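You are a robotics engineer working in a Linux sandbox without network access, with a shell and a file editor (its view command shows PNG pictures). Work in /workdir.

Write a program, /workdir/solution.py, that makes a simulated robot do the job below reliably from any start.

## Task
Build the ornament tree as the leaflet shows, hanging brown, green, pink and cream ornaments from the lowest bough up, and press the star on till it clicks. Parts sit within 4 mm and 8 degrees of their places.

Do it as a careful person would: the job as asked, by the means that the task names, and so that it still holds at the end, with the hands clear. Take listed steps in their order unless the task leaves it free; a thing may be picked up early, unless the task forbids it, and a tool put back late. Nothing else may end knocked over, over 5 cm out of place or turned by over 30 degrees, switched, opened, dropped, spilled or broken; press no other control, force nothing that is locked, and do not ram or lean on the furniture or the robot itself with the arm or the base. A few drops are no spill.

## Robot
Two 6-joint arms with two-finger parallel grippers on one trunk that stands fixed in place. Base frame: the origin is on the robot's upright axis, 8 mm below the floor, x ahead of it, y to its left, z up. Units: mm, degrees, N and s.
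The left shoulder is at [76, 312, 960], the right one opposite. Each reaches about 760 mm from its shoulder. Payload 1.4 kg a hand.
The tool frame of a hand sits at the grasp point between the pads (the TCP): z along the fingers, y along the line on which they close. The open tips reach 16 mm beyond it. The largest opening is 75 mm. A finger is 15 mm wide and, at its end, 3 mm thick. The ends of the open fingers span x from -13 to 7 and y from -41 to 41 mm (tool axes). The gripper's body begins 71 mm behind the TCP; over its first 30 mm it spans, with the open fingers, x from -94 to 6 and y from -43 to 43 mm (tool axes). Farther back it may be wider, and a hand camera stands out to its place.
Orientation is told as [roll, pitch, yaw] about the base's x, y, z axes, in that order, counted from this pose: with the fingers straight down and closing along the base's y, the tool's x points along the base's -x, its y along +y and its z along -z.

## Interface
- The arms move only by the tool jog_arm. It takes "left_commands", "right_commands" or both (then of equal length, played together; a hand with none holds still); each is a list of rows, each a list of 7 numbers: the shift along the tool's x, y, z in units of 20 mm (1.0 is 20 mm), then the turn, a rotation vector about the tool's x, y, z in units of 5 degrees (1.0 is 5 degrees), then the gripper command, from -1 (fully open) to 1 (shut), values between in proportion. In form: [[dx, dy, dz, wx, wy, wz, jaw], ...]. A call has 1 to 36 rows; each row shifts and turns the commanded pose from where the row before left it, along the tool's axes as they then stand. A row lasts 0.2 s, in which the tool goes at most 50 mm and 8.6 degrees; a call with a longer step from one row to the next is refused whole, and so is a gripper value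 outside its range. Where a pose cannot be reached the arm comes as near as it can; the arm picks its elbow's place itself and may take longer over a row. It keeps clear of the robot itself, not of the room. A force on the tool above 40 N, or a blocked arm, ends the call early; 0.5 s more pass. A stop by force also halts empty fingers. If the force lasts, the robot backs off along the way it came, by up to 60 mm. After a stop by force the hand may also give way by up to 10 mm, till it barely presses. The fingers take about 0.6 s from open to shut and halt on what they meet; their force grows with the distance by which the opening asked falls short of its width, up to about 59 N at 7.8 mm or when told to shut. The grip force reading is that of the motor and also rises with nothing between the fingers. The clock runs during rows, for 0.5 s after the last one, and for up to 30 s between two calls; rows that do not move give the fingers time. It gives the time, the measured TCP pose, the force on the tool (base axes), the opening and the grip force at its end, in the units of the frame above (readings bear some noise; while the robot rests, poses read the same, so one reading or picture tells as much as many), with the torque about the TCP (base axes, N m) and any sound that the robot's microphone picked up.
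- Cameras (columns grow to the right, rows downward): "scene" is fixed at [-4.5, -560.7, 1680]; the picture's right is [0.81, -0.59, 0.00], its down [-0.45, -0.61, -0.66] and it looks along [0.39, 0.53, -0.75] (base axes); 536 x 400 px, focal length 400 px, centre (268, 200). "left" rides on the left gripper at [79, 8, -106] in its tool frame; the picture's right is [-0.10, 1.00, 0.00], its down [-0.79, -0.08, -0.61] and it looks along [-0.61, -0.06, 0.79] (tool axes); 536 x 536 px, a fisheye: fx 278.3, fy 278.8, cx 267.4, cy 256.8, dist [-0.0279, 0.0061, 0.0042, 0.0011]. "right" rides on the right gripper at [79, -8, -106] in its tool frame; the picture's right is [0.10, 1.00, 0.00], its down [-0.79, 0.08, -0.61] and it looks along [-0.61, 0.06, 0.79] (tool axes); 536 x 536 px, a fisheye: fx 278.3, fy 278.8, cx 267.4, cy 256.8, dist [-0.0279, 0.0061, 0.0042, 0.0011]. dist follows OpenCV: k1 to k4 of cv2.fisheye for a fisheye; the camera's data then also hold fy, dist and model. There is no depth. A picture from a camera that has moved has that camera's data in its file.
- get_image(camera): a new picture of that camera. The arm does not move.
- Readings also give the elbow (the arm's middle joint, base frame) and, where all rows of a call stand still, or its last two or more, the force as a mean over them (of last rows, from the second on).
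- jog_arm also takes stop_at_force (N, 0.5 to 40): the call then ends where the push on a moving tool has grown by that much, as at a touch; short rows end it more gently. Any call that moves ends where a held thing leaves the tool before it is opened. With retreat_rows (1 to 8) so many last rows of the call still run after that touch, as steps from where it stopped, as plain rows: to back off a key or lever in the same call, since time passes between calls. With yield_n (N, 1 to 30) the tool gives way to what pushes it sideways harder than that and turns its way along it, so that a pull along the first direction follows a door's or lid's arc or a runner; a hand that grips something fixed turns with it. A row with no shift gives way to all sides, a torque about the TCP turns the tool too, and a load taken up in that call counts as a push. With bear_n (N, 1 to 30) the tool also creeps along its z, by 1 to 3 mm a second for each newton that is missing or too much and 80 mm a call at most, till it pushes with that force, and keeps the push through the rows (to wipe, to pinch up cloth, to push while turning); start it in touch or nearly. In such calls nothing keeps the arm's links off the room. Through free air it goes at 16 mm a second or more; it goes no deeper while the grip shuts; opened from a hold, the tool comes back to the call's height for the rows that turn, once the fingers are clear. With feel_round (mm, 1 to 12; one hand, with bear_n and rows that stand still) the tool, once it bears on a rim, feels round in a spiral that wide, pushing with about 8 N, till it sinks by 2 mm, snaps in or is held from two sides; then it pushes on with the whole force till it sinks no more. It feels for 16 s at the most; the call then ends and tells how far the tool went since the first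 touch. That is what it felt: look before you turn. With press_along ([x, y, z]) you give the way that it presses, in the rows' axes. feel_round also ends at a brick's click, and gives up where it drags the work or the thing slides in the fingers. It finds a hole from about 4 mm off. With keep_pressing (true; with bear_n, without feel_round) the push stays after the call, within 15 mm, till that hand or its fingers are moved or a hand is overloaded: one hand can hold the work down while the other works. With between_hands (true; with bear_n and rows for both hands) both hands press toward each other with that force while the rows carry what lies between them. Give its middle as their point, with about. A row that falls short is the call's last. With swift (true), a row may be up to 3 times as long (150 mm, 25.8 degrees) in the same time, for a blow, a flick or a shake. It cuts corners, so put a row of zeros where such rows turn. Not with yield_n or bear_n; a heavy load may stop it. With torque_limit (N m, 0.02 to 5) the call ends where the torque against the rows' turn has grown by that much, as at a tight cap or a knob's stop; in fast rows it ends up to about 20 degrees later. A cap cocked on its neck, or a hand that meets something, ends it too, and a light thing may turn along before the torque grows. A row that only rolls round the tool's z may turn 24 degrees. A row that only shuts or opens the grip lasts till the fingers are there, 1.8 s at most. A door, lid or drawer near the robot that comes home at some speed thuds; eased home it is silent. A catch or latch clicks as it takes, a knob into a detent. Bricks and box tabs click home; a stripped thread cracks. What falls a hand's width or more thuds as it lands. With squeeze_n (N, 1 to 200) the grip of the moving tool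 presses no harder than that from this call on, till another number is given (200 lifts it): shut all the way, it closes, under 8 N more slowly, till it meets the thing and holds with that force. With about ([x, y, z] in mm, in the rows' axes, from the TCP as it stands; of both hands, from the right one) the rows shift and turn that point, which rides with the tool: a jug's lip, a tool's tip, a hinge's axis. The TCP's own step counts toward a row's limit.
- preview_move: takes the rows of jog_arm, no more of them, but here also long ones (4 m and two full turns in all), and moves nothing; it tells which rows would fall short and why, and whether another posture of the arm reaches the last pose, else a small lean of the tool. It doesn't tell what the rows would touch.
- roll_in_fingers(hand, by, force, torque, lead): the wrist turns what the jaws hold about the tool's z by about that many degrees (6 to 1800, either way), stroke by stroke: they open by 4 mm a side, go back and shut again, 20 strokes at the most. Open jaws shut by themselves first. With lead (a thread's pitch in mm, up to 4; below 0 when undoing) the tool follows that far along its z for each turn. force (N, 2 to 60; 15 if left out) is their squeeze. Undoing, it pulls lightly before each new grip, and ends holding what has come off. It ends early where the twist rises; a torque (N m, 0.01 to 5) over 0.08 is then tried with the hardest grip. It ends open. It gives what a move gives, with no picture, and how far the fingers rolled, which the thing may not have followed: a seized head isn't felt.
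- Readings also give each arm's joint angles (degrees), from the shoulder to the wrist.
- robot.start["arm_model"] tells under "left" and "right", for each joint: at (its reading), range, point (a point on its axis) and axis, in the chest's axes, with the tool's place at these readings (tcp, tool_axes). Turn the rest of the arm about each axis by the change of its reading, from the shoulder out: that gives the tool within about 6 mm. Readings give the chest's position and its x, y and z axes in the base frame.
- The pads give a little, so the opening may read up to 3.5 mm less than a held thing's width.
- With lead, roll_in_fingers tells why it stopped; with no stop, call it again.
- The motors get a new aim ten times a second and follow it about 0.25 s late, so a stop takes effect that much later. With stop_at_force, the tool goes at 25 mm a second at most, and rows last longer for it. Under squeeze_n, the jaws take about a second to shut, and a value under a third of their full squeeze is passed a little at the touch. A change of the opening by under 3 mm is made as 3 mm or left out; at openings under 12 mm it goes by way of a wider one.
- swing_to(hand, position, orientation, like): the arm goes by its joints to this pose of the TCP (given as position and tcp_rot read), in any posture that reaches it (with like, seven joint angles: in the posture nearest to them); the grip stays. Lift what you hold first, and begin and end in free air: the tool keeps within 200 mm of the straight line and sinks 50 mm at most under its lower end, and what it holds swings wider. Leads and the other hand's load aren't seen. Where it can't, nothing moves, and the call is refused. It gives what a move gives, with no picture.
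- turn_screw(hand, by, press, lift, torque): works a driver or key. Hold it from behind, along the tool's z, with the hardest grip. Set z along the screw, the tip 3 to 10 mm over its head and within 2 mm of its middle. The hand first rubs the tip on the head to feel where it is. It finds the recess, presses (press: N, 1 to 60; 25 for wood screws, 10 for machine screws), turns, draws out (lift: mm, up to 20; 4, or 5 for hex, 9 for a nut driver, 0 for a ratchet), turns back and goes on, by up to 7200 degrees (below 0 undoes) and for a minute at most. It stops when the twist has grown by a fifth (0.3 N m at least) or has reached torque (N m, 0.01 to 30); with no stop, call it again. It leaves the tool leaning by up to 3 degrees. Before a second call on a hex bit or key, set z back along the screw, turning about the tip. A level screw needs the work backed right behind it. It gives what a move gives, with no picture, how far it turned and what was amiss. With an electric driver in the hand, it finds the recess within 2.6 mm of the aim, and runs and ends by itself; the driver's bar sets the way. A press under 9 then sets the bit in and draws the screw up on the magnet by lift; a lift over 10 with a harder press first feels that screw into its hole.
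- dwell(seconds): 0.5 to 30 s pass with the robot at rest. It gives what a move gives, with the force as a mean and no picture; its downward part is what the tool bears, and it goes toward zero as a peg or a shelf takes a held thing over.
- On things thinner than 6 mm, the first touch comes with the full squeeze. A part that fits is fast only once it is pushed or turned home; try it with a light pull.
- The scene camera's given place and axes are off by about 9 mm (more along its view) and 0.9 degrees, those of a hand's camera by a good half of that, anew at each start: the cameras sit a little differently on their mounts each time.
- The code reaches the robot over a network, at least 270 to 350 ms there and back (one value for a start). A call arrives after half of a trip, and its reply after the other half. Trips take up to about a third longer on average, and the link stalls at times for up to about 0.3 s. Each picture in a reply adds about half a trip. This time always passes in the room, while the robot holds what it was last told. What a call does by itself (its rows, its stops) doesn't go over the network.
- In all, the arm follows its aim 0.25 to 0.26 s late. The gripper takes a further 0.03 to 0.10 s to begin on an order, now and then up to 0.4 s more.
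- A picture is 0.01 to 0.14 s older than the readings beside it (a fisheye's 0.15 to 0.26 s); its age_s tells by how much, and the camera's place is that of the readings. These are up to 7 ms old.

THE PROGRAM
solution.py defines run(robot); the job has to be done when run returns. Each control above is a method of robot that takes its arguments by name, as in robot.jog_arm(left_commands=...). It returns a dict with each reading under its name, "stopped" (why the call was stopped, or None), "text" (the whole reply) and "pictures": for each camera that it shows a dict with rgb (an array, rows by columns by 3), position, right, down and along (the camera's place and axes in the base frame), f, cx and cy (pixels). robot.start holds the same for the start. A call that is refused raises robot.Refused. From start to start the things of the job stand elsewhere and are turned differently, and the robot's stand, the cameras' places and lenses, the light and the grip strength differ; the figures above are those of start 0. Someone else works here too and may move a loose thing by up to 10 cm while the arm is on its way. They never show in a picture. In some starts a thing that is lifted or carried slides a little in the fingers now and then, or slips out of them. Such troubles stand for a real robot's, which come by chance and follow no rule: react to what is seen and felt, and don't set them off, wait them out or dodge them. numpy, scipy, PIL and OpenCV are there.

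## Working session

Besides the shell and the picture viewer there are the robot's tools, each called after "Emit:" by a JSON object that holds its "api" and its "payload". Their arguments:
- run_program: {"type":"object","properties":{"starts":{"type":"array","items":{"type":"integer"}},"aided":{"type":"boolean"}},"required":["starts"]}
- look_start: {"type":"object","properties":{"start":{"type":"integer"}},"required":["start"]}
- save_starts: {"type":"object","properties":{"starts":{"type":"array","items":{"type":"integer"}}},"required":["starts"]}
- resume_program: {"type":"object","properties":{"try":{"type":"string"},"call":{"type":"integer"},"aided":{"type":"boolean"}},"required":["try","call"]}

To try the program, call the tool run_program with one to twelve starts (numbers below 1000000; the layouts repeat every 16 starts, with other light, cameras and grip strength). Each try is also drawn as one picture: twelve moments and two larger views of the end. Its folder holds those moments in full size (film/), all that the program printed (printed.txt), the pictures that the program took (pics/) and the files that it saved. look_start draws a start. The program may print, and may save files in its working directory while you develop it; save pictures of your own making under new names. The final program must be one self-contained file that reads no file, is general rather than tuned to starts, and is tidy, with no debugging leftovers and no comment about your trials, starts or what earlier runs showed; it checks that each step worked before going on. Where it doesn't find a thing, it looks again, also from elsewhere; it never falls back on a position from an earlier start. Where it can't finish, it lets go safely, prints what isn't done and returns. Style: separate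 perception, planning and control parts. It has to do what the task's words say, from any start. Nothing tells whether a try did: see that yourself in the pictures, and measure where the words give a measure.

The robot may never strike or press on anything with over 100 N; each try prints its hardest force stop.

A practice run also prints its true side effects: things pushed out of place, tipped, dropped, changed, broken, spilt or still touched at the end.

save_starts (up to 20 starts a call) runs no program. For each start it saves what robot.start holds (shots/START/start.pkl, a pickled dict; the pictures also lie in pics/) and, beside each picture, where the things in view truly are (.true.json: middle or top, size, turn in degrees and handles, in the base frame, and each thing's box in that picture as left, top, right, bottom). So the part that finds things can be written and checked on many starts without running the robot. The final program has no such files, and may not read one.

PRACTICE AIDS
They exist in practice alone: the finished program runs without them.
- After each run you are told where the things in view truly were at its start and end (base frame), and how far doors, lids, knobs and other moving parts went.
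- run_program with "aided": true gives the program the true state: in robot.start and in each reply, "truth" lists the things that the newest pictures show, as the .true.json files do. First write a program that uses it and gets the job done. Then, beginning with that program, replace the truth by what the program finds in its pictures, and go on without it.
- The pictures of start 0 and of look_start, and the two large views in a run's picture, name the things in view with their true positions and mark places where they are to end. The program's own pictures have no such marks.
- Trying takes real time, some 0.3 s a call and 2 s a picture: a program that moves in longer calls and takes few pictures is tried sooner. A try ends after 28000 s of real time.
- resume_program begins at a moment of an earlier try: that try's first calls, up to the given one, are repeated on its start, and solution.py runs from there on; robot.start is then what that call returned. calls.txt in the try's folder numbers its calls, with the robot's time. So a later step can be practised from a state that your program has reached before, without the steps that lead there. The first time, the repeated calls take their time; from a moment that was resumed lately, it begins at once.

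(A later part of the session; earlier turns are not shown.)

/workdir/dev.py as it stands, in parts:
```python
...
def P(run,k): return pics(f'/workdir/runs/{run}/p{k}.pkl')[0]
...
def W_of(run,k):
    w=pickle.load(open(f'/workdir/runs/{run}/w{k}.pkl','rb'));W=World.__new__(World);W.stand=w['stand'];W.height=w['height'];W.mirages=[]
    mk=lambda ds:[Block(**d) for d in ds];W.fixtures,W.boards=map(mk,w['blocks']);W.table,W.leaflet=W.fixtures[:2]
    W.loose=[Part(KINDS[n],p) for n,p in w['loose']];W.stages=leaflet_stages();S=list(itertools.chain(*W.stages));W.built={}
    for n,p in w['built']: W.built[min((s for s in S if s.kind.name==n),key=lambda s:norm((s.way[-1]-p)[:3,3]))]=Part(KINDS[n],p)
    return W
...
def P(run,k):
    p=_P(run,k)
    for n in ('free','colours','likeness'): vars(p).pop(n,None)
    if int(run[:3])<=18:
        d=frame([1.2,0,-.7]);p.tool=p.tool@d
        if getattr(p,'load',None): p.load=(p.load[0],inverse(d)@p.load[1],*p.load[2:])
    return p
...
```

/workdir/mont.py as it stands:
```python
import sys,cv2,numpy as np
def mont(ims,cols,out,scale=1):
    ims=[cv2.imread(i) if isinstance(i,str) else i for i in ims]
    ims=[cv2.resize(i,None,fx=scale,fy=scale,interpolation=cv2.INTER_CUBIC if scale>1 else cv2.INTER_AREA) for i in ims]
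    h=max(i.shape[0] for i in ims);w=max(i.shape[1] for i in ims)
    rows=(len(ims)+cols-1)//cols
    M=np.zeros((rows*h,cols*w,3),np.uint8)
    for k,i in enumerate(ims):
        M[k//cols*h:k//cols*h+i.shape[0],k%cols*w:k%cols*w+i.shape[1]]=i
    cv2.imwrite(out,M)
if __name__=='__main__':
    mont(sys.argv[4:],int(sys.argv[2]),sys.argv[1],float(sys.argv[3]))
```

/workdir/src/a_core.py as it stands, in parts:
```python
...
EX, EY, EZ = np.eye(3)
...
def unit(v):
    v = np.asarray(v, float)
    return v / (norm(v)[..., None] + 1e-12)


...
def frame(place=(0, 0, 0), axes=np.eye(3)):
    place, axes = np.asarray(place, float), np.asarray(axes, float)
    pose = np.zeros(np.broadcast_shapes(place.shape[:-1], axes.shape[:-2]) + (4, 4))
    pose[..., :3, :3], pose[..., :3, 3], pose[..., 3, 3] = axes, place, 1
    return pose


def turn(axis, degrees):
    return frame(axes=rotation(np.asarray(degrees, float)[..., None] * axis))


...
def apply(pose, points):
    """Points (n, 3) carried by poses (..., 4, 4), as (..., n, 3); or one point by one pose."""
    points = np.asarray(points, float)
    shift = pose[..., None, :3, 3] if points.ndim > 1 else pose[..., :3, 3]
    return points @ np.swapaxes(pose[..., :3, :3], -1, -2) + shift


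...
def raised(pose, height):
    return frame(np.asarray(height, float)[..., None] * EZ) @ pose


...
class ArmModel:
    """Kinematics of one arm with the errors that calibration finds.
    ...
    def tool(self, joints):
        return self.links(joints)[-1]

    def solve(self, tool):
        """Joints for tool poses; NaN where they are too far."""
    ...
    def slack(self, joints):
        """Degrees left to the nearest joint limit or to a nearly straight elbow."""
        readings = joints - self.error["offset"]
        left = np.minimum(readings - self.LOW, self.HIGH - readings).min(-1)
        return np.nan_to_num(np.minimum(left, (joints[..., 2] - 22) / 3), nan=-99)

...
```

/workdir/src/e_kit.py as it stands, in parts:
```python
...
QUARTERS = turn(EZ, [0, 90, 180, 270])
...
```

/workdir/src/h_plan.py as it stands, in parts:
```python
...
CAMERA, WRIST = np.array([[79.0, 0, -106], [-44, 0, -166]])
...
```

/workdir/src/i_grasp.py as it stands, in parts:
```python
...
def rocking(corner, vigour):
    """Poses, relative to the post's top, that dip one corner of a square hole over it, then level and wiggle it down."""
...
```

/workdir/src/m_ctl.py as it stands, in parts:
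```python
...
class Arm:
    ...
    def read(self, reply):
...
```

```bash
cd /workdir && cat src/m_ctl.py src/n_crew.py; cat t24.py
```

```text
# =============================================================================
# Control
# =============================================================================

def stated_tool(reply, hand):
    axes = Rotation.from_euler("xyz", reply[hand + "_tcp_rot"], degrees=True).as_matrix()
    return frame(reply[hand + "_position"], axes @ np.diag([-1.0, 1, -1]))


class Arm:
    """One arm, commanded in true poses; its load is a part in the tool frame."""

    def __init__(self, robot, hand):
        self.robot, self.hand = robot, hand
        self.nominal, self.model = ArmModel(hand), ArmModel(hand)
        self.mount = inverse(stated_tool(robot.start, hand)) @ stated_camera(robot.start["pictures"][hand])
        self.jaw, self.load, self.grasp, self.clicked = -1.0, None, None, False
        self.read(robot.start)
        # The pose last commanded, and the twist by which it leads the tool when nothing touches.
        self.aim, self.lead = self.stated, np.zeros(6)

    def read(self, reply):
        self.reply = reply
        self.stated = stated_tool(reply, self.hand)
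        self.readings = self.nominal.solve(self.stated)
        if np.isnan(self.readings).any():
            self.readings = np.delete(reply[self.hand + "_joint angles"], 2)
        self.opening = reply[self.hand + "_grip_width"]
        self.force = np.array(reply[self.hand + "_force"])

    @property
    def joints(self):
        return self.model.joints(self.readings)

    @property
    def tool(self):
        return self.model.tool(self.joints)

    @property
    def hold(self):
        """The grasp as it has turned out."""
        return replace(self.grasp, tool=inverse(self.load.pose)[None], width=np.array([self.opening]))

    def space(self, blocks):
        load = carried_spheres(self.load.pose, self.load.kind.spheres) if self.load else np.zeros((0, 4))
        return Space(self.model, blocks, self.opening, load)

    @property
    def obstacles(self):
        return self.space([]).obstacles(self.joints)

    def within_reach(self, poses):
        return poses[self.model.slack(self.model.solve(poses)) > 1]

    def jog(self, rows, **options):
        """One call; tells whether it ran to its end."""
        try:
            self.read(self.robot.jog_arm(**{self.hand + "_commands": rows}, **options))
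        except self.robot.Refused as refusal:
            raise Setback(f"a move of the {self.hand} arm was refused") from refusal
        text = self.reply["text"]
        self.clicked |= bool(re.search("heard:.*(snap|click)", text))
        through = not self.reply["stopped"] and "out of reach" not in text
        for row in np.array(rows):
            self.aim = self.aim @ frame(20 * row[:3], rotation(5 * row[3:6])) if through else self.stated
        if self.load and (self.opening < 0.4 * self.grasp.width[0] or "left the tool" in text):
            kind, self.load = self.load.kind, None
            raise Setback(f"the {kind.name} slipped out of the {self.hand} hand")
        return through

    def still(self, count):
        return [[0.0] * 6 + [self.jaw]] * count

    def rows(self, poses, push):
        joints = self.model.solve(np.asarray(poses))
        if np.isnan(joints).any():
            raise Setback("a pose is out of reach")
        rows, last = [], self.aim
        readings = self.model.readings(joints) + np.reshape(push, (-1, 1)) * self.model.give(joints)
        for goal in nudged(self.nominal.tool(readings), self.lead):
            for pose in straight(last, goal, 48, 8.4):
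                step, last = inverse(last) @ pose, pose
                rows.append(np.r_[step[:3, 3] / 20, rotation_vector(step) / 5, self.jaw].tolist())
        return rows

    def feel(self, poses, push=0.0, rest=0, **options):
        """Runs through poses in touch with something, pressing down by push; tells whether nothing stopped it."""
        rows = self.rows(poses, push) + self.still(rest)
        return all(self.jog(rows[k:k + 36], **options) for k in range(0, len(rows), 36))

    def follow(self, poses, rest=0, touching=False):
        if not touching:
            if norm(twist_between(self.stated, self.aim) / [6, 6, 6, 1.2, 1.2, 1.2]) > 1:
                self.aim = self.stated
            self.lead = twist_between(self.stated, self.aim)
        if not self.feel(poses, rest=rest):
            raise (Balk if "would meet" in self.reply["text"] else Setback)(f"the {self.hand} arm was held up on its way")

    def move(self, *poses, step=8.0, **options):
        legs = itertools.pairwise([self.tool, *poses])
        self.follow(np.concatenate([straight(start, end, step, step / 2) for start, end in legs]), **options)

    def reach(self, *poses, step=8.0):
        """Moves through free air and makes up for what the soft joints fall short by."""
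        self.move(*poses, step=step)
        for _ in range(2):
            short = twist_between(self.tool, poses[-1])
            if 1.4 < norm(short) < 7:
                self.move(nudged(self.tool, 0.7 * short))

    def open_to(self, width):
        self.jaw = max(1 - width / 37.5, -1)
        self.jog(self.still(1))

    def shut(self, force):
        self.jaw = 1.0
        self.jog(self.still(1), squeeze_n=float(force))

    def picture(self):
        data = self.robot.get_image(camera=self.hand)["pictures"][self.hand]
        return Picture(self.hand, data, self.mount, self.opening, self.model)


class Crew:
    """Both arms, moving and looking clear of each other and of all that is known."""

    def __init__(self, robot):
        self.arms = [Arm(robot, hand) for hand in HANDS]
        self.random = np.random.default_rng(0)
        self.world = None

    def other(self, arm):
        return self.arms[arm is self.arms[0]]

    @property
    def holder(self):
        return next((arm for arm in self.arms if arm.load), None)

    def nearest(self, place):
        """The free arm that is nearest to a place."""
        return min(self.arms, key=lambda arm: (bool(arm.load), norm(arm.model.base[:3, 3] - place)))

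    def blocks(self, without=None):
        return self.world.blocks(without) if self.world else ROBOT_BODY + UNEXPLORED

    def make_room(self, arm, postures):
        """Parks the other arm if it stands near any of these postures."""
        other = self.other(arm)
        if gaps(arm.space([]).spheres(arm.model.links(postures)), other.obstacles).min() < MARGIN:
            self.travel(other, PARKED)

    def travel(self, arm, joints):
        """Moves an arm by a free way; if the robot balks at that, by one that gives its other parts a wider berth."""
        if abs(arm.joints - joints).max() > 0.5:
            other = self.other(arm).obstacles
            space = arm.space(self.blocks() + other)
            try:
                arm.follow(Trip(space, arm.joints, joints, self.random).poses(), rest=1)
            except Balk:
                arm.follow(Trip(replace(space, shunned=ROBOT_BODY + other), arm.joints, joints, self.random).poses(), rest=1)

    def go(self, arm, joints):
        """Moves an arm once the other one, if it is idle, is parked; arms that cross are undone in the order that works."""
        other = self.other(arm)
        if np.isnan(joints).any():
            raise Setback("a pose is out of reach")
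        if not other.load and abs(other.joints - PARKED).max() > 3:
            try:
                self.travel(other, PARKED)
            except Setback:
                self.travel(arm, PARKED)
                self.travel(other, PARKED)
        self.travel(arm, joints)

    def unfold(self):
        for arm in self.arms:
            arm.move(frame([*arm.tool[:2, 3], 1065]) @ tool_axes(0, -25), step=16)
        for arm in self.arms:
            self.travel(arm, PARKED)

    def face(self, arm, points, rate, without=None, distance=160.0, keep_off=()):
        """Turns an arm's camera on some points, from a direction that rate likes."""
        other = self.other(arm)
        space = arm.space([*self.blocks(), *keep_off, *(other.obstacles if other.load else [])])
        screens = self.blocks(without) + (Space(other.model, [], other.opening).obstacles(other.joints) if other.load else [])
        try:
            self.go(arm, viewpoint(space, arm.joints, points, screens, rate, self.random, distance, 250))
        except Impasse:
            self.go(arm, viewpoint(space, PARKED, points, screens, rate, self.random, distance, 40))

    def look(self, arm, points, rate, without=None, distance=160.0):
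        self.face(arm, points, rate, without, distance)
        return arm.picture()


# smoke test of the logging wrappers
exec(open('dev.py').read());exec(open('src/x.py').read());os.chdir('/tmp')
run='018_start17';W=W_of(run,15);a,b=P(run,236),P(run,237);s=[s for s in W.stages[-2] if s not in W.built][0]
def f():
    def g():
        sc=W.scaffold(s);W.adopt(s,sc,*fit_load(Part(KINDS[a.load[0]],a.load[1]),spot_of(a),[a,b],sc,True))
    g()
f()
s=[s for s in W.stages[-2] if s in W.built][0];del W.built[s];print(W.confirm(s,[P(run,227),P(run,228)]))
print(W.examine([p for p in W.loose if 'cream' in p.kind.name][0],[P(run,229),P(run,230)]))
print(W.square_up([P(run,k) for k in range(240,244)]))
M=ArmModel('left',a.errors);sp=Space(M,W.blocks(),40,carried_spheres(a.load[1],KINDS[a.load[0]].spheres));rng=np.random.default_rng(0)
for sh in ([],ROBOT_BODY): print(Trip(replace(sp,shunned=sh),M.solve(P(run,235).tool),M.solve(a.tool),rng).poses().shape)
A=survey_pics('018_start16');M={h:ArmModel(h) for h in HANDS};C=Calibration(A,M);st,v=find_stand(A);C.level(np.degrees(np.cross(EZ,st[:3,2])),v)
W=World(A,C.cloud,find_stand(A)[0]);print({k.name:W.missing(k) for k in KIT})
print(building_ease(list(M.values()),W,W.stand,rng))
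```

```bash
cd /workdir && cat src/a_core.py
```

```text
"""Builds the ornament tree: trunk, crossed boughs, beads, ornaments and star.

The file has five parts: geometry and arm model, perception, planning, control
and the job itself.  Lengths are in mm, angles in degrees, poses 4x4 matrices.
"""
import copy
import itertools
import re
from dataclasses import dataclass, field, replace
from functools import cache, cached_property, partial

import cv2
import numpy as np
from scipy import linalg, ndimage, sparse
from scipy.sparse.csgraph import connected_components
from scipy.spatial import ConvexHull
from scipy.spatial.distance import cdist
from scipy.spatial.transform import Rotation

# =============================================================================
# Geometry and arm model
# =============================================================================

HANDS = ("left", "right")
EX, EY, EZ = np.eye(3)


class Setback(Exception):
    """A step did not work out; it may be tried again."""


class Impasse(Setback):
    """No free way to a posture was found."""


class Balk(Setback):
    """The robot would not go on, lest it meet itself."""


def norm(v):
    return np.linalg.norm(v, axis=-1)


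def unit(v):
    v = np.asarray(v, float)
    return v / (norm(v)[..., None] + 1e-12)


def dot(a, b):
    return (a * b).sum(-1)


def angle(a, b):
    return np.degrees(np.arccos(np.clip(dot(unit(a), unit(b)), -1, 1)))


def wrap(degrees, period=360.0):
    return (degrees + period / 2) % period - period / 2


def bearing(v):
    return np.degrees(np.arctan2(v[..., 1], v[..., 0]))


def skew(v):
    return np.cross(np.eye(3), np.asarray(v, float)[..., None, :])


def rotation(vector):
    """Matrices of rotation vectors."""
    vector = np.radians(vector)
    size = norm(vector)[..., None, None] + 1e-12
    k = skew(vector) / size
    return np.eye(3) + np.sin(size) * k + (1 - np.cos(size)) * (k @ k)


def rotation_vector(matrix):
    flat = Rotation.from_matrix(matrix[..., :3, :3].reshape(-1, 3, 3))
    return flat.as_rotvec(degrees=True).reshape(matrix.shape[:-2] + (3,))


def frame(place=(0, 0, 0), axes=np.eye(3)):
    place, axes = np.asarray(place, float), np.asarray(axes, float)
    pose = np.zeros(np.broadcast_shapes(place.shape[:-1], axes.shape[:-2]) + (4, 4))
    pose[..., :3, :3], pose[..., :3, 3], pose[..., 3, 3] = axes, place, 1
    return pose


def turn(axis, degrees):
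    return frame(axes=rotation(np.asarray(degrees, float)[..., None] * axis))


def inverse(pose):
    back = np.swapaxes(pose[..., :3, :3], -1, -2)
    return frame(-(back @ pose[..., :3, 3:])[..., 0], back)


def apply(pose, points):
    """Points (n, 3) carried by poses (..., 4, 4), as (..., n, 3); or one point by one pose."""
    points = np.asarray(points, float)
    shift = pose[..., None, :3, 3] if points.ndim > 1 else pose[..., :3, 3]
    return points @ np.swapaxes(pose[..., :3, :3], -1, -2) + shift


def nudged(pose, twist):
    """The pose shifted by twist[:3] and turned about its own origin by twist[3:]."""
    twist = np.asarray(twist, float)
    return frame(pose[..., :3, 3] + twist[..., :3], rotation(twist[..., 3:]) @ pose[..., :3, :3])


def twist_between(start, end):
    return np.concatenate([end[..., :3, 3] - start[..., :3, 3], rotation_vector(end @ inverse(start))], -1)


def raised(pose, height):
    return frame(np.asarray(height, float)[..., None] * EZ) @ pose


def upright(pose):
    """The pose with its z made vertical, by the shorter way."""
    return frame(pose[:3, 3], axes_along(EZ * np.sign(pose[2, 2]), pose[:3, 0]))


def straight(start, end, step=20.0, turn_step=5.0):
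    """Poses along the straight way from start (left out) to end."""
    twist = twist_between(start, end)
    count = int(np.ceil(max(norm(twist[:3]) / step, norm(twist[3:]) / turn_step, 1)))
    return nudged(start, np.arange(1, count + 1)[:, None] / count * twist)


def axes_along(z, x_hint=EX):
    """Axes with the given z and an x as near to the hint as may be."""
    z = unit(z)
    y = unit(np.cross(z, x_hint) + 1e-6 * np.cross(z, [0.3, 0.8, 0.5]))
    return np.stack([np.cross(y, z), y, z + 0 * y], -1)


class ArmModel:
    """Kinematics of one arm with the errors that calibration finds.

    "Readings" are the motors' angles; "joints" are the links' true angles.
    """

    LOW = np.array([-148.0, -88, 2, -88, 2, -118])
    HIGH = np.array([173.0, 118, 175, 88, 178, 118])
    TOOL = frame([166.3, 0, -44], [[0, 0, 1], [0, 1, 0], [-1, 0, 0]])
    DEGREES_PER_NM = np.array([0.14, 0.14, 0.14, 2.9, 3.4, 3.4])
    # Name: (usual value, spread) of each group of errors.
    ERRORS = {
        "offset": ([0] * 6, [1.5, 1, 1, 2, 1.5, 2.5]),
        "sag": ([0.04, 0.04, 0.25, 0.25], [0.02, 0.02, 0.08, 0.08]),
        "play": ([0.11, 0.11], [0.04, 0.04]),
        "base": ([0] * 3, [7, 7, 7]),
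        "lean": ([0] * 2, [0.1, 0.1]),
        "length": ([0] * 3, [0.7, 0.7, 0.4]),
        "mount": ([0] * 6, [5, 3, 6, 0.6, 0.6, 0.6]),
        "lens": ([0] * 3, [0.2, 0.2, 0.2]),
    }
    USUAL = np.concatenate([usual for usual, _ in ERRORS.values()])
    SPREAD = np.concatenate([spread for _, spread in ERRORS.values()])

    def __init__(self, hand, errors=USUAL):
        self.side = 1 if hand == "left" else -1
        self.set_errors(errors)

    def set_errors(self, errors):
        self.errors = np.array(errors, float)
        ends = np.cumsum([len(usual) for usual, _ in self.ERRORS.values()])
        self.error = dict(zip(self.ERRORS, np.split(self.errors, ends[:-1])))
        self.base = frame([60, 300 * self.side, 960] + self.error["base"], rotation([*self.error["lean"], 0]))
        self.upper, self.fore, self.wrist = [264, 245, 74.1] + self.error["length"]

    def links(self, joints):
        """Poses of shoulder, upper arm, forearm, the two wrist links and the tool."""
        q = np.moveaxis(np.asarray(joints, float), -1, 0)
        shoulder = self.base @ turn(EZ, -self.side * q[0])
        upper = shoulder @ frame([20, 0, 0]) @ turn(EY, q[1])
        fore = upper @ frame([0, 0, self.upper]) @ turn(EY, q[2] - 90)
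        wrist = fore @ frame([self.fore, 0, 60]) @ turn(EY, q[3])
        swivel = wrist @ frame([self.wrist, 0, 0]) @ turn(EZ, self.side * (q[4] - 90))
        return shoulder, upper, fore, wrist, swivel, swivel @ turn(EX, -self.side * q[5]) @ self.TOOL

    def tool(self, joints):
        return self.links(joints)[-1]

    def solve(self, tool):
        """Joints for tool poses; NaN where they are too far."""
        swivel = inverse(self.base) @ tool @ inverse(self.TOOL)
        heading = bearing(swivel[..., :3, 3])
        m = turn(EZ, -heading) @ swivel
        pitch = np.arctan2(-m[..., 2, 0], m[..., 0, 0])
        yaw = np.arcsin(np.clip(m[..., 1, 0], -1, 1))
        roll = np.arctan2(-m[..., 1, 2], m[..., 1, 1])
        out = m[..., 0, 3] - 20 - self.wrist * np.cos(pitch)
        up = m[..., 2, 3] + self.wrist * np.sin(pitch)
        a, b = self.upper, np.hypot(self.fore, 60)
        cosine = (out ** 2 + up ** 2 - a * a - b * b) / (2 * a * b)
        bend = np.arccos(np.where(abs(cosine) <= 1, cosine, np.nan))
        lift = np.arctan2(out, up) - np.arctan2(b * np.sin(bend), a + b * np.cos(bend))
        lift, elbow, pitch, yaw, roll = np.degrees([lift, bend + np.arctan2(60, self.fore), pitch, yaw, roll])
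        return np.stack([-self.side * heading, lift, elbow, pitch - lift - elbow + 90,
                         90 + self.side * yaw, -self.side * roll], -1)

    def slack(self, joints):
        """Degrees left to the nearest joint limit or to a nearly straight elbow."""
        readings = joints - self.error["offset"]
        left = np.minimum(readings - self.LOW, self.HIGH - readings).min(-1)
        return np.nan_to_num(np.minimum(left, (joints[..., 2] - 22) / 3), nan=-99)

    def deflection(self, joints):
        """Joints less readings: offsets, and sag and play under the links' weights."""
        links = self.links(joints)
        weights = [(14.4, [0, 0, 132]), (9.8, [122, 0, 30]), (4.6, [37, 0, 0]), (3.9, [20, 0, 0]), (7.4, [-44, 0, -95])]
        torque = np.zeros(np.shape(joints))
        for k, axis in enumerate([EY, EY, EY, self.side * EZ], 1):
            lever = sum(weight * (apply(link, centre) - links[k][..., :3, 3])
                        for link, (weight, centre) in zip(links[k:], weights[k - 1:]))
            torque[..., k] = dot(np.cross(lever, -EZ), links[k][..., :3, :3] @ axis) / 1000
        return (self.error["offset"] + torque * [0, *self.error["sag"], 0]
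                + np.tanh(torque / 0.05) * [0, 0, 0, *self.error["play"], 0])

    def give(self, joints):
        """How far the command has to lead each soft joint for the tool to press down with one newton."""
        sink = self.tool(joints)[..., None, 2, 3] - self.tool(joints[..., None, :] + np.degrees(1e-3) * np.eye(6))[..., 2, 3]
        return sink * self.DEGREES_PER_NM

    def joints(self, readings):
        return readings + self.deflection(readings)

    def readings(self, joints):
        return joints - self.deflection(joints - self.deflection(joints))


@dataclass
class Block:
    """An obstacle: a box, or a cylinder about z, grown by a radius."""

    pose: np.ndarray
    half: tuple = (0, 0, 0)
    radius: float = 0.0
    cylinder: bool = False

    def distance(self, points):
        local = abs((points - self.pose[:3, 3]) @ self.pose[:3, :3])
        if self.cylinder:
            beyond = np.stack([norm(local[..., :2]) - self.half[0], local[..., 2] - self.half[2]], -1)
        else:
            beyond = local - self.half
        return norm(np.maximum(beyond, 0)) + np.minimum(beyond.max(-1), 0) - self.radius

    def carried(self, pose):
        return Block(pose @ self.pose, self.half, self.radius, self.cylinder)


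class Cluster:
    """An obstacle made of spheres (x, y, z, radius)."""

    def __init__(self, spheres):
        self.centres, self.radii = spheres[:, :3], spheres[:, 3]
        self.half, self.radius = np.ptp(self.centres, axis=0) / 2, self.radii.max()
        self.pose = frame(self.centres.min(0) + self.half)

    def distance(self, points):
        return (cdist(points, self.centres) - self.radii).min(-1)


def box(low, high):
    return Block(frame(np.add(low, high) / 2), np.subtract(high, low) / 2)
```

```bash
cd /workdir && cat ev.sh; cat src/x.py; cat dev.py; grep -n -E "^(ENTRY|ROUTE|PASS|PICK|=====|Trying|HOVER)" runs/026_start50/log.txt | head -60
```

```text
#!/bin/bash
# ev.sh RUN from to : terse events
awk -v a=$2 -v b=$3 'NR>=a && NR<=b' runs/$1/log.txt | grep -E "^(PICK|PASS|ROUTE|HOVER|ENTRY|SEAT|CONFIRM|Trying|Giving|NOWAY|shot|=====|!!)|squeeze|inhand" | sed -E 's/lead \[[^]]*\]//; s/ F \[[^]]*\]//; s/ +/ /g; s/ (wood|walnut|fir|wire|grey)[0-9.]+//g' | cut -c1-110
import pickle,time,sys
np.set_printoptions(precision=2,suppress=True,linewidth=170)
PICS=[];JOGS=[]
_jog=Arm.jog
def _j(self,rows,**o):
    try: return _jog(self,rows,**o)
    finally:
        r=self.reply;odd=[l for l in r['text'].splitlines() if l.strip() and not l.startswith(('stops so far','left_','right_','chest','time_s','left joints','right joints'))]
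        print(f"{'!!' if odd else '  '}{r['time_s']:.0f} {self.hand[0]} n{len(rows)}",o or '',self.tool[:3,3].round(1),'lead',twist_between(self.stated,self.aim).round(1),'F',self.force.round(),'w',self.opening,' '.join(odd)[:300])
Arm.jog=_j
_pic=Arm.picture
def _p(self):
    p=_pic(self);p.n=len(PICS);p.errors=self.model.errors;p.load=self.load and (self.load.kind.name,self.load.pose,self.grasp.spot[0]);PICS.append(0);pickle.dump([p.__dict__],open(f'p{p.n}.pkl','wb'));return p
Arm.picture=_p
_lv=Calibration.level
def _l(self,*a):
    _lv(self,*a);n=len(self.pictures)/2;both=(sum_by(self.point,1.*(self.view<n)*(self.miss<1))>0)&(sum_by(self.point,1.*(self.view>=n)*(self.miss<1))>0);print('LINKS',both.sum())
Calibration.level=_l
_sv=Scout.survey
def _s(self,j):
    _sv(self,j);W=self.world;print('SURVEY',round(time.process_time()),W.stand[:3,3],{k.name:W.missing(k) for k in KIT if W.missing(k)})
Scout.survey=_s
_cf=World.confirm
def _c(self,step,ps):
    r=_cf(self,step,ps);pickle.dump(dict(stand=self.stand,built=[(p.kind.name,p.pose) for p in self.built.values()],loose=[(p.kind.name,p.pose) for p in self.loose],height=self.height,blocks=[[b.__dict__ for b in x] for x in (self.fixtures,self.boards)]),open(f'w{len(self.built)}.pkl','wb'));return r
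World.confirm=_c
NS=[0]
def shot(gs,views,c,half=45,name=''):
    ims=[]
    for p in views:
        u=p.project(c);h=half*278/norm(c-p.eye);s=-150/h;M=np.array([[s,0,150-s*u[0]],[0,s,150-s*u[1]]]);im=cv2.warpAffine(cv2.convertScaleAbs(p.rgb[...,::-1],alpha=1.3),M,(300,300),flags=cv2.INTER_CUBIC)
        for k,g in enumerate(gs):
            for m in visible_marks(g,gs,p):
                for x in p.project(apply(g.pose,m[1]))*s+M[:,2]: cv2.circle(im,tuple(int(v) for v in np.round(x*4)),3,[(0,0,255),(255,255,0),(255,0,255),(0,255,0)][k%4],-1,cv2.LINE_AA,2)
        cv2.putText(im,f'{NS[0]} {name} {p.hand[0]}{p.n}',(3,14),0,0.45,(255,255,255));ims.append(im)
    cv2.imwrite(f'd{NS[0]:03d}.png',np.hstack(ims));print('shot',NS[0],name,' | '.join(f'{g.support:.2f} '+' '.join(f'{k}{v:.2f}' for k,v in g.seen.items()) for g in gs if g.seen));NS[0]+=1
_fit=fit;LAST={}
def fit(gs,ps,*a,**k):
    v=_fit(gs,ps,*a,**k)
    if sys._getframe(1).f_code.co_name=='best_fit': LAST[id(gs[0])]=v
    return v
_bf=best_fit
def best_fit(r,ps,*a,**k):
    LAST.clear();p0=r[0].pose;g=_bf(r,ps,*a,**k);f=sys._getframe(1).f_code.co_name
    if f=='adopt': print('   limb',round(g.merit,2),twist_between(p0,g.pose).round(1));return g
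    if f not in('best_of','find_stand'): shot([g,*k.get('screens',())],LAST[id(g)],g.pose[:3,3],55,f)
    print('   rivals',np.array([x.merit for x in r]),twist_between(p0,g.pose).round(1));return g
_fl=fit_load
def fit_load(load,spot,ps,others=(),unsure=False):
    p0=load.pose;c=ps[0].tool[:3,3]
    try: v,(g,h)=_fl(load,spot,ps,others,unsure)
    except Setback: shot([Guess(load.kind.shape,ps[0].tool@p0)],ps,c,55,'LOST');raise
    shot([g,*others,h],v,apply(g.pose,15*EZ*(load.kind.family=='ornament')),55,sys._getframe(2).f_code.co_name)
    print('   inhand',twist_between(p0,load.pose).round(1),'discord',(apply(v[1].pose@inverse(ps[1].pose),c)-c).round(1));return v,[g,h]
_co=Trip.corners
def _k(self):
    t=time.process_time()
    try: w=_co(self)
    except Setback: print('NOWAY',self.space.model.side,self.ends.round(1).tolist(),self.room.round());raise
    if len(w)>2: print('   trip',len(w),round(time.process_time()-t),'top',self.space.model.tool(w)[:,2,3].max().round(),'load'*bool(len(self.space.load)))
    return w
Trip.corners=_k
PATIENCE=7
_run=run
def run(robot):
    import traceback
    try: _run(robot)
    except Exception as e:
        print('Giving CRASH',traceback.format_exc());sys.stdout.flush();sys.tracebacklimit=0;raise RuntimeError('crash, see log.txt') from None
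import os
os.environ['OMP_NUM_THREADS']='1';os.environ['OPENBLAS_NUM_THREADS']='1'
import time,glob,pickle,json,sys
for _f in sorted(glob.glob('/workdir/src/[a-z]_*.py')): exec(compile(open(_f).read(),_f,'exec'))
np.set_printoptions(precision=2,suppress=True,linewidth=170)
from mont import mont
def rpy_pose(p,r): return frame(p,Rotation.from_euler('xyz',r,degrees=True).as_matrix()@np.diag([-1.,1,-1]))
def mounts(s):
    d=pickle.load(open(f'/workdir/shots/{s}/start.pkl','rb'))
    return {h:inverse(rpy_pose(d[h+'_position'],d[h+'_tcp_rot']))@stated_camera(d['pictures'][h]) for h in HANDS}
def crop(p,c,half,scale,pts=None,flip=True,gain=1):
    u=p.project(np.asarray(c,float)) if len(c)==3 else np.asarray(c,float);s=-scale if flip else scale;W=round(2*half*scale)
    M=np.array([[s,0,W/2-s*u[0]],[0,s,W/2-s*u[1]]]);im=cv2.warpAffine(cv2.convertScaleAbs(p.rgb[...,::-1],alpha=gain),M,(W,W),flags=cv2.INTER_CUBIC)
    for k,P in enumerate(pts or []):
        P=np.atleast_2d(P);uv=p.project(P) if P.shape[-1]==3 else P
        for x in uv*s+M[:,2]:
            if abs(x).max()<1e4: cv2.circle(im,tuple(int(v) for v in np.round(x*4)),4,[(0,0,255),(255,255,0),(255,0,255),(0,255,0)][k%4],-1,cv2.LINE_AA,2)
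    return im
def pics(path):
    out=[]
    for d in pickle.load(open(path,'rb')) if isinstance(path,str) else path:
        p=Picture.__new__(Picture);p.__dict__.update(d);out.append(p)
    return out
def ortho(p,origin,ax,ay,xr,yr,res=0.25,grid=10,gain=1):
    xs=np.arange(xr[0],xr[1],res);ys=np.arange(yr[1],yr[0],-res)
    uv=p.project(np.asarray(origin,float)+xs[None,:,None]*ax+ys[:,None,None]*ay).astype(np.float32)
    im=cv2.remap(cv2.convertScaleAbs(p.rgb[...,::-1],alpha=gain),uv,None,cv2.INTER_CUBIC)
    if grid:
        for x in range(int(np.ceil(xr[0]/grid))*grid,int(xr[1]),grid):
            for y in range(int(np.ceil(yr[0]/grid))*grid,int(yr[1]),grid):
                cv2.circle(im,(int(round((x-xr[0])/res)),int(round((yr[1]-y)/res))),2 if x%(5*grid)==0 and y%(5*grid)==0 else 1,(0,0,255) if x==0 or y==0 else (255,255,0),-1)
    return im
def cal(s):
    P,E,L=pickle.load(open(f'/workdir/cal/{s}.pkl','rb'));return pics(P),{h:ArmModel(h,E[h]) for h in HANDS},L

def show(gs,p,half=None,size=300,c=None,gain=1.3):
    g=gs[0];c=g.pose[:3,3] if c is None else c;h=(half or 45)*278/norm(c-p.eye)
    return crop(p,c,h,size/2/h,[apply(g.pose,m[1]) for g in gs for m in visible_marks(g,gs,p)],gain=gain)
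def truth(s):
    T={}
    for f in glob.glob(f'/workdir/shots/{s}/pics/*.true.json'):
        for t in json.load(open(f))['things']: T[(t['name'],*t['centre'])]=t
    return list(T.values())
def true_places(s,kind,T):
    t=truth(s);st=[x for x in t if 'stand' in x['name']][0];d=T[:3,3]-np.add(st['centre'],[0,0,112.5])
    w=kind.name.split();return [(x['centre']+d,x['yaw'],x['tilt']) for x in t if all(a in x['name'].split() for a in w) and (kind is not TRUNK or 'turned' in x['name'])]
def world(s): return pickle.load(open(f'/workdir/cal/w{s}.pkl','rb'))
def edges(b):
    if b.cylinder: return apply(b.pose,circle(b.half[0],16)+b.half[2]*EZ)
    c=mirrored(b.half);return apply(b.pose,np.concatenate([np.linspace(p,q,30) for p,q in itertools.combinations(c,2) if (p!=q).sum()==1]))
def snapped(s):
    W=world(s)
    for p in W.loose:
        if p.kind.family=='bough' or angle(p.pose[:3,2],EZ)<8: p.pose=frame([*p.place[:2],W.height+18+{'bough':14,'bead':17.5,'trunk':32.5,'ornament':22}[p.kind.family]])@turn(EZ,bearing(p.pose[:3,0]))
    K={k.name:k for k in KIT}
    for p in W.loose: p.kind=K[p.kind.name]
    return W

KINDS={k.name:k for k in KIT}
def P(run,k): return pics(f'/workdir/runs/{run}/p{k}.pkl')[0]
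def pairs(run):
    """(holder picture, other picture) taken one after the other"""
    n=len(glob.glob(f'/workdir/runs/{run}/p[0-9]*.pkl'));A=[P(run,k) for k in range(22,n)];k=0
    while k<len(A)-1:
        a,b=A[k],A[k+1]
        if a.load and not b.load and a.hand!=b.hand and norm(b.eye-a.tool[:3,3])<300 and angle(a.tool[:3,3]-b.eye,b.pose[:3,2])<60: yield a,b;k+=1
        k+=1
def spot_of(a):
    if len(a.load)>2: return a.load[2]
    return inverse(a.load[1])[:3,3]*{'bough':EX,'trunk':EZ,'star':EZ}.get(KINDS[a.load[0]].family,0)
def survey_pics(run,n=18):
    A=[P(run,k) for k in range(n)]
    for p in A:
        for k in ('free','colours','likeness'): vars(p).pop(k,None)
    return A
def W_of(run,k):
    w=pickle.load(open(f'/workdir/runs/{run}/w{k}.pkl','rb'));W=World.__new__(World);W.stand=w['stand'];W.height=w['height'];W.mirages=[]
    mk=lambda ds:[Block(**d) for d in ds];W.fixtures,W.boards=map(mk,w['blocks']);W.table,W.leaflet=W.fixtures[:2]
    W.loose=[Part(KINDS[n],p) for n,p in w['loose']];W.stages=leaflet_stages();S=list(itertools.chain(*W.stages));W.built={}
    for n,p in w['built']: W.built[min((s for s in S if s.kind.name==n),key=lambda s:norm((s.way[-1]-p)[:3,3]))]=Part(KINDS[n],p)
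    return W
def fingers(p): return np.concatenate([along_line(apply(p.tool,(FINGERTIP+p.opening/2*EY)*[1,s,1]),1.5)[0] for s in (1,-1)])
def marks(gs,p): return [apply(g.pose,m[1]) for g in gs for m in visible_marks(g,gs,p)]
_P=P
def P(run,k):
    p=_P(run,k)
    for n in ('free','colours','likeness'): vars(p).pop(n,None)
    if int(run[:3])<=18:
        d=frame([1.2,0,-.7]);p.tool=p.tool@d
        if getattr(p,'load',None): p.load=(p.load[0],inverse(d)@p.load[1],*p.load[2:])
    return p
def aims(run):
    """(a,b,world) for pairs at the tree"""
    Ws=[W_of(run,k) for k in range(1,18) if os.path.exists(f'/workdir/runs/{run}/w{k}.pkl')];lvl=0
    for a,b in pairs(run):
        kind=KINDS[a.load[0]];p=a.tool@a.load[1]
        if kind.family=='ornament':
            lvl=ORNAMENTS.index(kind)+1;k=4*lvl-2
            if len(Ws)<k: continue
            if len(Ws)>k and norm(Ws[k].tree[-1].place-p[:3,3])>70: k+=1
            W=Ws[k-1];s=min(W.stages[3*lvl-1],key=lambda s:norm((W.stand@s.way[0]-p)[:3,3]))
            if norm(apply(W.stand@s.way[0],42*EZ)-apply(p,42*EZ))<30: yield a,b,W,s
        else:
            k={'trunk':0,'bead':4*lvl,'bough':4*lvl+1,'star':16}[kind.family];W=copy.copy(Ws[min(max(k,1),len(Ws))-1])
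            if not k: W.built={}
            if norm((p-W.stand)[:2,3])<15 and p[2,3]-W.stand[2,3]<90: yield a,b,W,None
1:===== shortest bough 2188.3 0 17:51:03
34:Trying again: found no way to take the shortest bough from where it lay.
35:===== shortest bough 2241.7 23 17:52:31
47:Trying again: found no way to take the shortest bough from where it lay.
48:===== shortest bough 2241.7 29 17:52:53
63:Trying again: found no way to take the shortest bough from where it lay.
64:===== shortest bough 2241.7 34 17:53:15
75:Trying again: found no way to take the shortest bough from where it lay.
76:===== shortest bough 2241.7 38 17:53:33
81:PICK -1 -13.4 0 11.0 [25.] [-11.   0.  11.] [0. 1. 0.] [ 0.64  0.   -0.77]
90:PASS -8.7 [34.  4. -0.] [ 0. -0. -1.] [-0.75 -0.66  0.  ]
107:ROUTE left 0.0
117:HOVER [ 1.1  2.9  1.5  0.6 -0.1 -1.2]
122:HOVER [-0.1 -1.1  0.2 -0.3 -0.1  0.3]
129:ENTRY [ 0.4 -0.1 -2.1 -2.1 -2.2 -0.4]
130:Trying again: the shortest bough did not go onto the post.
138:HOVER [-0.2 -2.1  1.   0.7  0.3 -0.1]
143:HOVER [ 0.4 -0.2 -1.1 -0.2 -0.3  0. ]
150:ENTRY [ 0.2  0.1 -2.8 -1.3 -2.  -0.1]
151:Trying again: the shortest bough did not go onto the post.
160:HOVER [ 1.   1.6  2.  -0.8 -0.3  0.1]
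165:HOVER [0.1 0.5 0.  0.1 0.2 0. ]
172:ENTRY [ 0.2 -0.3 -4.8 -0.2 -1.2 -0. ]
185:===== cream drop 2584.6 75 17:57:20
191:PICK 1 -2.4 0 11.0 [44.] [ 2. -0.  6.] [-0.02 -1.    0.  ] [-0.31  0.   -0.95]
200:ROUTE left 0.0
211:HOVER [-1.3 -1.4  6.5  2.3  8.   9. ]
217:HOVER [ 1.9  0.  -9.9 -0.7 -6.1  6.4]
223:HOVER [ 1.8 -0.2  0.8  0.9 -4.5  1.4]
237:===== cream drop 2675.7 96 17:58:51
243:PICK 1 -5.5 3 11.0 [44.] [-2.  4.  5.] [-0.91 -0.41 -0.07] [ 0.32 -0.58 -0.75]
254:ROUTE left 2.7966784091073005
265:HOVER [-0.5  2.9  1.4  2.1 -2.  -8.6]
271:HOVER [ 0.2  0.9 -0.2 -0.  -0.2 -0.2]
285:===== star 2787.6 121 18:00:27
292:PICK 1 -4.5 0 11.0 [20.] [  5.  10. -41.] [-0.89  0.45  0.  ] [-0.43 -0.85  0.32]
301:PASS -3.3 [6. 0. 7.] [ 0. -1.  0.] [-0.99 -0.    0.11]
319:ROUTE right 0.0
330:HOVER [-1.2 -0.2 -0.   0.2 -0.6  0.7]
335:HOVER [ 0.3 -1.6 -2.7  0.2  0.1 -0.2]
340:HOVER [ 0.4 -0.9  1.6 -0.   0.1 -0.4]
348:ENTRY [  0.8  -0.2 -14.2  -0.2   0.3  -0.3]
```

```bash
cd /workdir && sed -n 105,184p runs/026_start50/log.txt | cut -c1-200; grep -h -B6 "^ENTRY" runs/024_start*/log.txt | grep "push\|n[0-9]* " | grep -o " n[0-9]* " | sort | uniq -c | sort -k1 -n -r | head -20
```

```text
  2465 r n1  [451.3 -85.3 892.8] lead [ 0.1  0.7 -0.2 -0.1 -0.1  0. ] F [-0.  1. -1.] w 35.8 
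  2469 r n14  [ 424.8 -183.6  919. ] lead [ 0.6  0.6  0.6 -0.2 -0.1  0.3] F [ 2.  0. -2.] w 35.8 
ROUTE left 0.0
  2474 r n24  [ 226.2 -426.  1102.8] lead [-0.3  1.4 -1.6 -0.1  0.1 -0.1] F [ 1. -1.  1.] w 35.8 
   trip 3 0 top 1023.0 load
  2480 l n26  [ 454.5  232.  1018.3] lead [ 0.   0.9 -1.1  0.   0.1 -0.3] F [ 2. -1. -1.] w 11.2 
  2487 r n27  [ 499.3  202.6 1104.7] lead [-2.6  2.5 -1.6 -0.1 -0.2  0.3] F [1. 0. 0.] w 35.8 
   rivals [0.92 0.92 0.33 0.38 0.19] [ 0.3 -2.3 -0.3 -1.  -0.4 -0. ]
   rivals [0.92 0.52] [-0.  -0.  -0.5  0.   0.   0. ]
shot 8 aim_at 0.92 fir0.94 wire0.88 | 0.80 wood0.87 walnut0.66 fir0.76 wire0.79 | 0.69 grey0.72
   inhand [ 2.1  0.3 -1.7 -0.3 -0.2 -0.9] discord [ 0.8  0.2 -0.3]
   limb 0.78 [ 0.4 -0.4  0.3  0.   0.  -0. ]
HOVER [ 1.1  2.9  1.5  0.6 -0.1 -1.2]
  2492 l n2  [ 455.6  236.2 1019.1] lead [ 0.  -0.4 -0.5 -0.1 -0.  -0. ] F [0. 0. 0.] w 10.9 
shot 9 aim_at 0.92 fir0.94 wire0.88 | 0.79 wood0.88 walnut0.64 fir0.76 wire0.79 | 0.67 grey0.70
   inhand [-0.  -0.  -0.1  0.1  0.   0.1] discord [ 0.   0.  -0.3]
   limb 0.78 [ 0.3 -0.3  0.1  0.   0.1 -0. ]
HOVER [-0.1 -1.1  0.2 -0.3 -0.1  0.3]
  2497 l n2  [ 456.7  234.7 1011.2] lead [-1.2  0.1 -0.4 -0.2  0.1 -0.1] F [ 0.  1. -2.] w 10.9 
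  2499 l n7  [457.5 236.8 989.7] lead [-1.2  0.4 -3.   0.2  0.2 -0.1] F [-0. -1.  3.] w 10.9 
  2504 l n17  [455.9 234.8 987.1] lead [-1.4  0.3 -9.8  2.3  3.1  0.4] F [-1.  0.  4.] w 10.9 
shot 10 aim_at 0.89 fir0.90 wire0.87 | 0.79 wood0.88 walnut0.68 fir0.77 wire0.75 | 0.76 grey0.80
   inhand [-0.  -0.   0.1 -0.1 -0.1 -0.2] discord [ 0.  -0.5 -0.8]
   limb 0.78 [ 0.2 -0.2  0.   0.   0.  -0. ]
ENTRY [ 0.4 -0.1 -2.1 -2.1 -2.2 -0.4]
Trying again: the shortest bough did not go onto the post.
  2510 l n11  [ 455.   235.1 1018.9] lead [-0.6  0.1  0.1  0.1  0.4 -0.1] F [-0.  1. -1.] w 10.9 
  2513 r n8  [ 450.1  223.4 1110.8] lead [-0.9 -0.1 -0.4 -0.   0.1 -0.2] F [-2. -2. -1.] w 35.8 
   rivals [0.9 0.9 0.4 0.9 0.4] [ 0.2  0.5 -0.4 -0.3 -0.  -0.3]
   rivals [0.9  0.64] [-0.   0.  -0.4 -0.  -0.  -0. ]
shot 11 aim_at 0.93 fir0.95 wire0.88 hole0.87 | 0.79 wood0.85 walnut0.67 fir0.75 wire0.82 | 0.79 grey0.82
   inhand [-0.1 -0.   0.2 -0.2  0.2 -0.2] discord [ 0.8 -2.4 -1.2]
   limb 0.79 [ 0.1 -0.4  0.4  0.   0.  -0. ]
HOVER [-0.2 -2.1  1.   0.7  0.3 -0.1]
  2519 l n2  [ 454.3  233.4 1020.8] lead [-0.2 -0.3 -0.8 -0.  -0.  -0.1] F [0. 0. 0.] w 11.2 
shot 12 aim_at 0.93 fir0.95 wire0.88 hole0.91 | 0.79 wood0.85 walnut0.68 fir0.74 wire0.85 | 0.77 grey0.79
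   inhand [ 0. -0. -0.  0.  0.  0.] discord [-0.   0.1 -0.2]
   limb 0.8 [ 0.1 -0.4  0.5  0.   0.  -0. ]
HOVER [ 0.4 -0.2 -1.1 -0.2 -0.3  0. ]
  2524 l n3  [ 455.   233.2 1012.4] lead [-0.4 -0.3 -1.6 -0.1 -0.1 -0.1] F [0. 0. 1.] w 11.2 
  2526 l n7  [456.1 235.  988.6] lead [ 0.6  0.4 -3.1  0.3  0.  -0.3] F [-1.  1.  2.] w 11.2 
  2530 l n14  [455.1 232.5 986.9] lead [ -0.7   0.4 -10.6   2.2   2.8   0. ] F [2. 2. 4.] w 11.2 
shot 13 aim_at 0.90 fir0.92 wire0.89 hole0.76 | 0.79 wood0.88 walnut0.68 fir0.75 wire0.80 | 0.75 grey0.78
   inhand [ 0.  -0.   0.1  0.2  0.   0.3] discord [ 0.2 -0.3 -1.3]
   limb 0.78 [ 0.  -0.1  0.1  0.   0.  -0. ]
ENTRY [ 0.2  0.1 -2.8 -1.3 -2.  -0.1]
Trying again: the shortest bough did not go onto the post.
  2536 l n11  [ 454.2  232.7 1018.2] lead [ 0.2  0.2 -0.1 -0.1 -0.4  0.1] F [ 1. -1. -2.] w 11.2 
   trip 3 0 top 1111.0 
  2544 r n34  [ 505.1  220.2 1105.9] lead [ 0.6  1.2  0.4  0.2  0.  -0. ] F [3. 3. 2.] w 35.8 
   rivals [0.89 0.89 0.39 0.23 0.31] [ 0.  -0.4 -0.4  1.  -0.   0.3]
   rivals [0.89 0.64] [-0.   0.  -0.5  0.   0.  -0. ]
shot 14 aim_at 0.89 fir0.88 wire0.92 hole0.86 | 0.80 wood0.89 walnut0.64 fir0.75 wire0.82 | 0.69 grey0.71
   inhand [ 0.3  0.  -0.3  0.3 -0.3  0.3] discord [ 1.  -0.4 -0.9]
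   limb 0.79 [ 0.2 -0.   0.3  0.   0.1  0. ]
HOVER [ 1.   1.6  2.  -0.8 -0.3  0.1]
  2550 l n2  [ 454.9  235.  1019.8] lead [ 0.4 -0.5  0.1 -0.1 -0.1 -0. ] F [ 0. -1. -1.] w 11.2 
shot 15 aim_at 0.90 fir0.90 wire0.91 hole0.84 | 0.80 wood0.86 walnut0.67 fir0.76 wire0.84 | 0.72 grey0.74
   inhand [-0.  -0.   0.  -0.1  0.  -0.1] discord [-0.1  1.1  0. ]
   limb 0.79 [0.1 0.1 0.2 0.  0.1 0. ]
HOVER [0.1 0.5 0.  0.1 0.2 0. ]
  2555 l n2  [ 455.7  235.2 1011.9] lead [-0.3 -0.2  0.  -0.2 -0.2 -0.1] F [-1.  1.  1.] w 11.2 
  2557 l n7  [457.8 237.2 990. ] lead [-0.4  0.9 -2.9  0.6  0.5  0.1] F [-2. -1.  2.] w 11.2 
  2561 l n14  [455.5 234.3 985.5] lead [-0.9  1.1 -7.3  1.3  1.9  0.1] F [1. 1. 3.] w 11.2 
shot 16 aim_at 0.89 fir0.89 wire0.94 hole0.65 | 0.77 wood0.87 walnut0.72 fir0.73 wire0.75 | 0.67 grey0.69
   inhand [ 0.  -0.  -0.   0.5 -0.1  0.6] discord [ 0.2 -1.  -0.8]
   limb 0.77 [ 0.  -0.   0.1 -0.   0.   0. ]
ENTRY [ 0.2 -0.3 -4.8 -0.2 -1.2 -0. ]
  2566 l n1  [454.9 234.9 981.1] lead [-0.4  0.5 -2.8  0.7  0.7  0.2] F [-0. -1. -0.] w 19.2 
  2568 l n2 {'squeeze_n': 5, 'stop_at_force': 12} [455.7 234.6 980.7] lead [-0.5 -0.5  0.2 -0.1 -0.3 -0.1] F [-1.  0.  2.] w 19.2 
SEAT [ 0.2  0.3  3.9 -0.1  0.1 -0. ]
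  2569 l n1  [455.7 234.3 981.3] lead [-0.5 -0.2 -0.4  0.1  0.  -0.1] F [-0. -1.  2.] w 23.0 
  2572 l n10  [399.6 183.8 978. ] lead [ 0.5 -0.3  2.9 -0.9 -0.7  0.1] F [ 1. -1. -1.] w 23.0 
  2578 r n24  [ 226.2 -424.1 1103.3] lead [-0.4 -0.1 -2.1 -0.1  0.1  0. ] F [ 3. -1.  2.] w 35.8 
  2581 l n13  [ 526.4  216.  1109.3] lead [ 2.2  0.2 -6.4  0.6  0.9 -0.2] F [-2.  1. -2.] w 23.0 
  2585 l n9  [ 532.7  300.4 1063.3] lead [-0.1 -2.   1.6  0.4 -0.1 -0.1] F [ 0. -0.  1.] w 23.0 
   limb 0.75 [-0.  -0.1  0.1  0.  -0.   0. ]
shot 17 confirm 0.81 fir0.74 wire0.91 | 0.74 wood0.82 walnut0.86 fir0.70 wire0.63
   rivals [0.82 0.82 0.82 0.82 0.82] [-0.1  0.4 -0.7 -0.8  0.   1.2]
CONFIRM [ 0.4  0.  -0.7  0.   0.8  1.2]
     66  n35 
     65  n6 
     32  n2 
     32  n1 
     16  n3 
      7  n23 
      1  n5 
```

```bash
cd /workdir && cat > t44.py <<'E'
exec(open('dev.py').read())
run='026_start50'
for k in range(0,40):
    try: p=P(run,k)
    except Exception as e: continue
    if p.load and 'bough' in p.load[0] and p.hand=='left':
        M=ArmModel('left',p.errors);q=M.solve(p.tool)
        print(k,p.tool[:3,3],q,M.slack(q))
        last=p
W=W_of(run,14);M=ArmModel('left',last.errors)
rim=raised(last.tool,5);top=W.stand[:3,3]
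for corner in (W.stand @ QUARTERS @ turn(EZ, 45))[:, :3, 0]:
    for v in (1,1.8):
        poses=frame(top)@rocking(corner,v)@frame(-top)@rim
        s=M.slack(M.solve(poses));print(corner,round(corner@unit(top-apply(rim,WRIST)),2),v,s.min().round(1),(s>1).sum())
print(M.solve(rim),M.slack(M.solve(rim)),M.error['offset'])
E
timeout 100 python3 t44.py; grep -n WRIST src/*_*.py
```

```text
37 [ 453.84  232.37 1018.34] [ 30.72   9.54 146.95 -65.05 164.9   90.48] 15.00772590310092
39 [ 454.89  236.35 1018.91] [ 29.49   9.3  148.23 -67.79 162.26  88.31] 17.645609608758093
[-0.73  0.69  0.  ] -0.38 1 13.2 34
[-0.73  0.69  0.  ] -0.38 1.8 11.8 34
[-0.69 -0.73  0.  ] -0.9 1 -3.9 20
[-0.69 -0.73  0.  ] -0.9 1.8 -23.0 16
[ 0.73 -0.69  0.  ] 0.38 1 13.5 34
[ 0.73 -0.69  0.  ] 0.38 1.8 12.0 34
[0.69 0.73 0.  ] 0.9 1 8.2 34
[0.69 0.73 0.  ] 0.9 1.8 -2.3 32
[ 29.49   8.09 147.86 -66.22 162.26  88.31] 17.648733901829416 [ 1.   -0.03 -0.16  0.28  1.91 -4.58]
src/h_plan.py:15:CAMERA, WRIST = np.array([[79.0, 0, -106], [-44, 0, -166]])
src/p_job.py:163:            corner = min((stand @ QUARTERS @ turn(EZ, 45))[:, :3, 0], key=lambda way: way @ (top - apply(rim, WRIST)))
```

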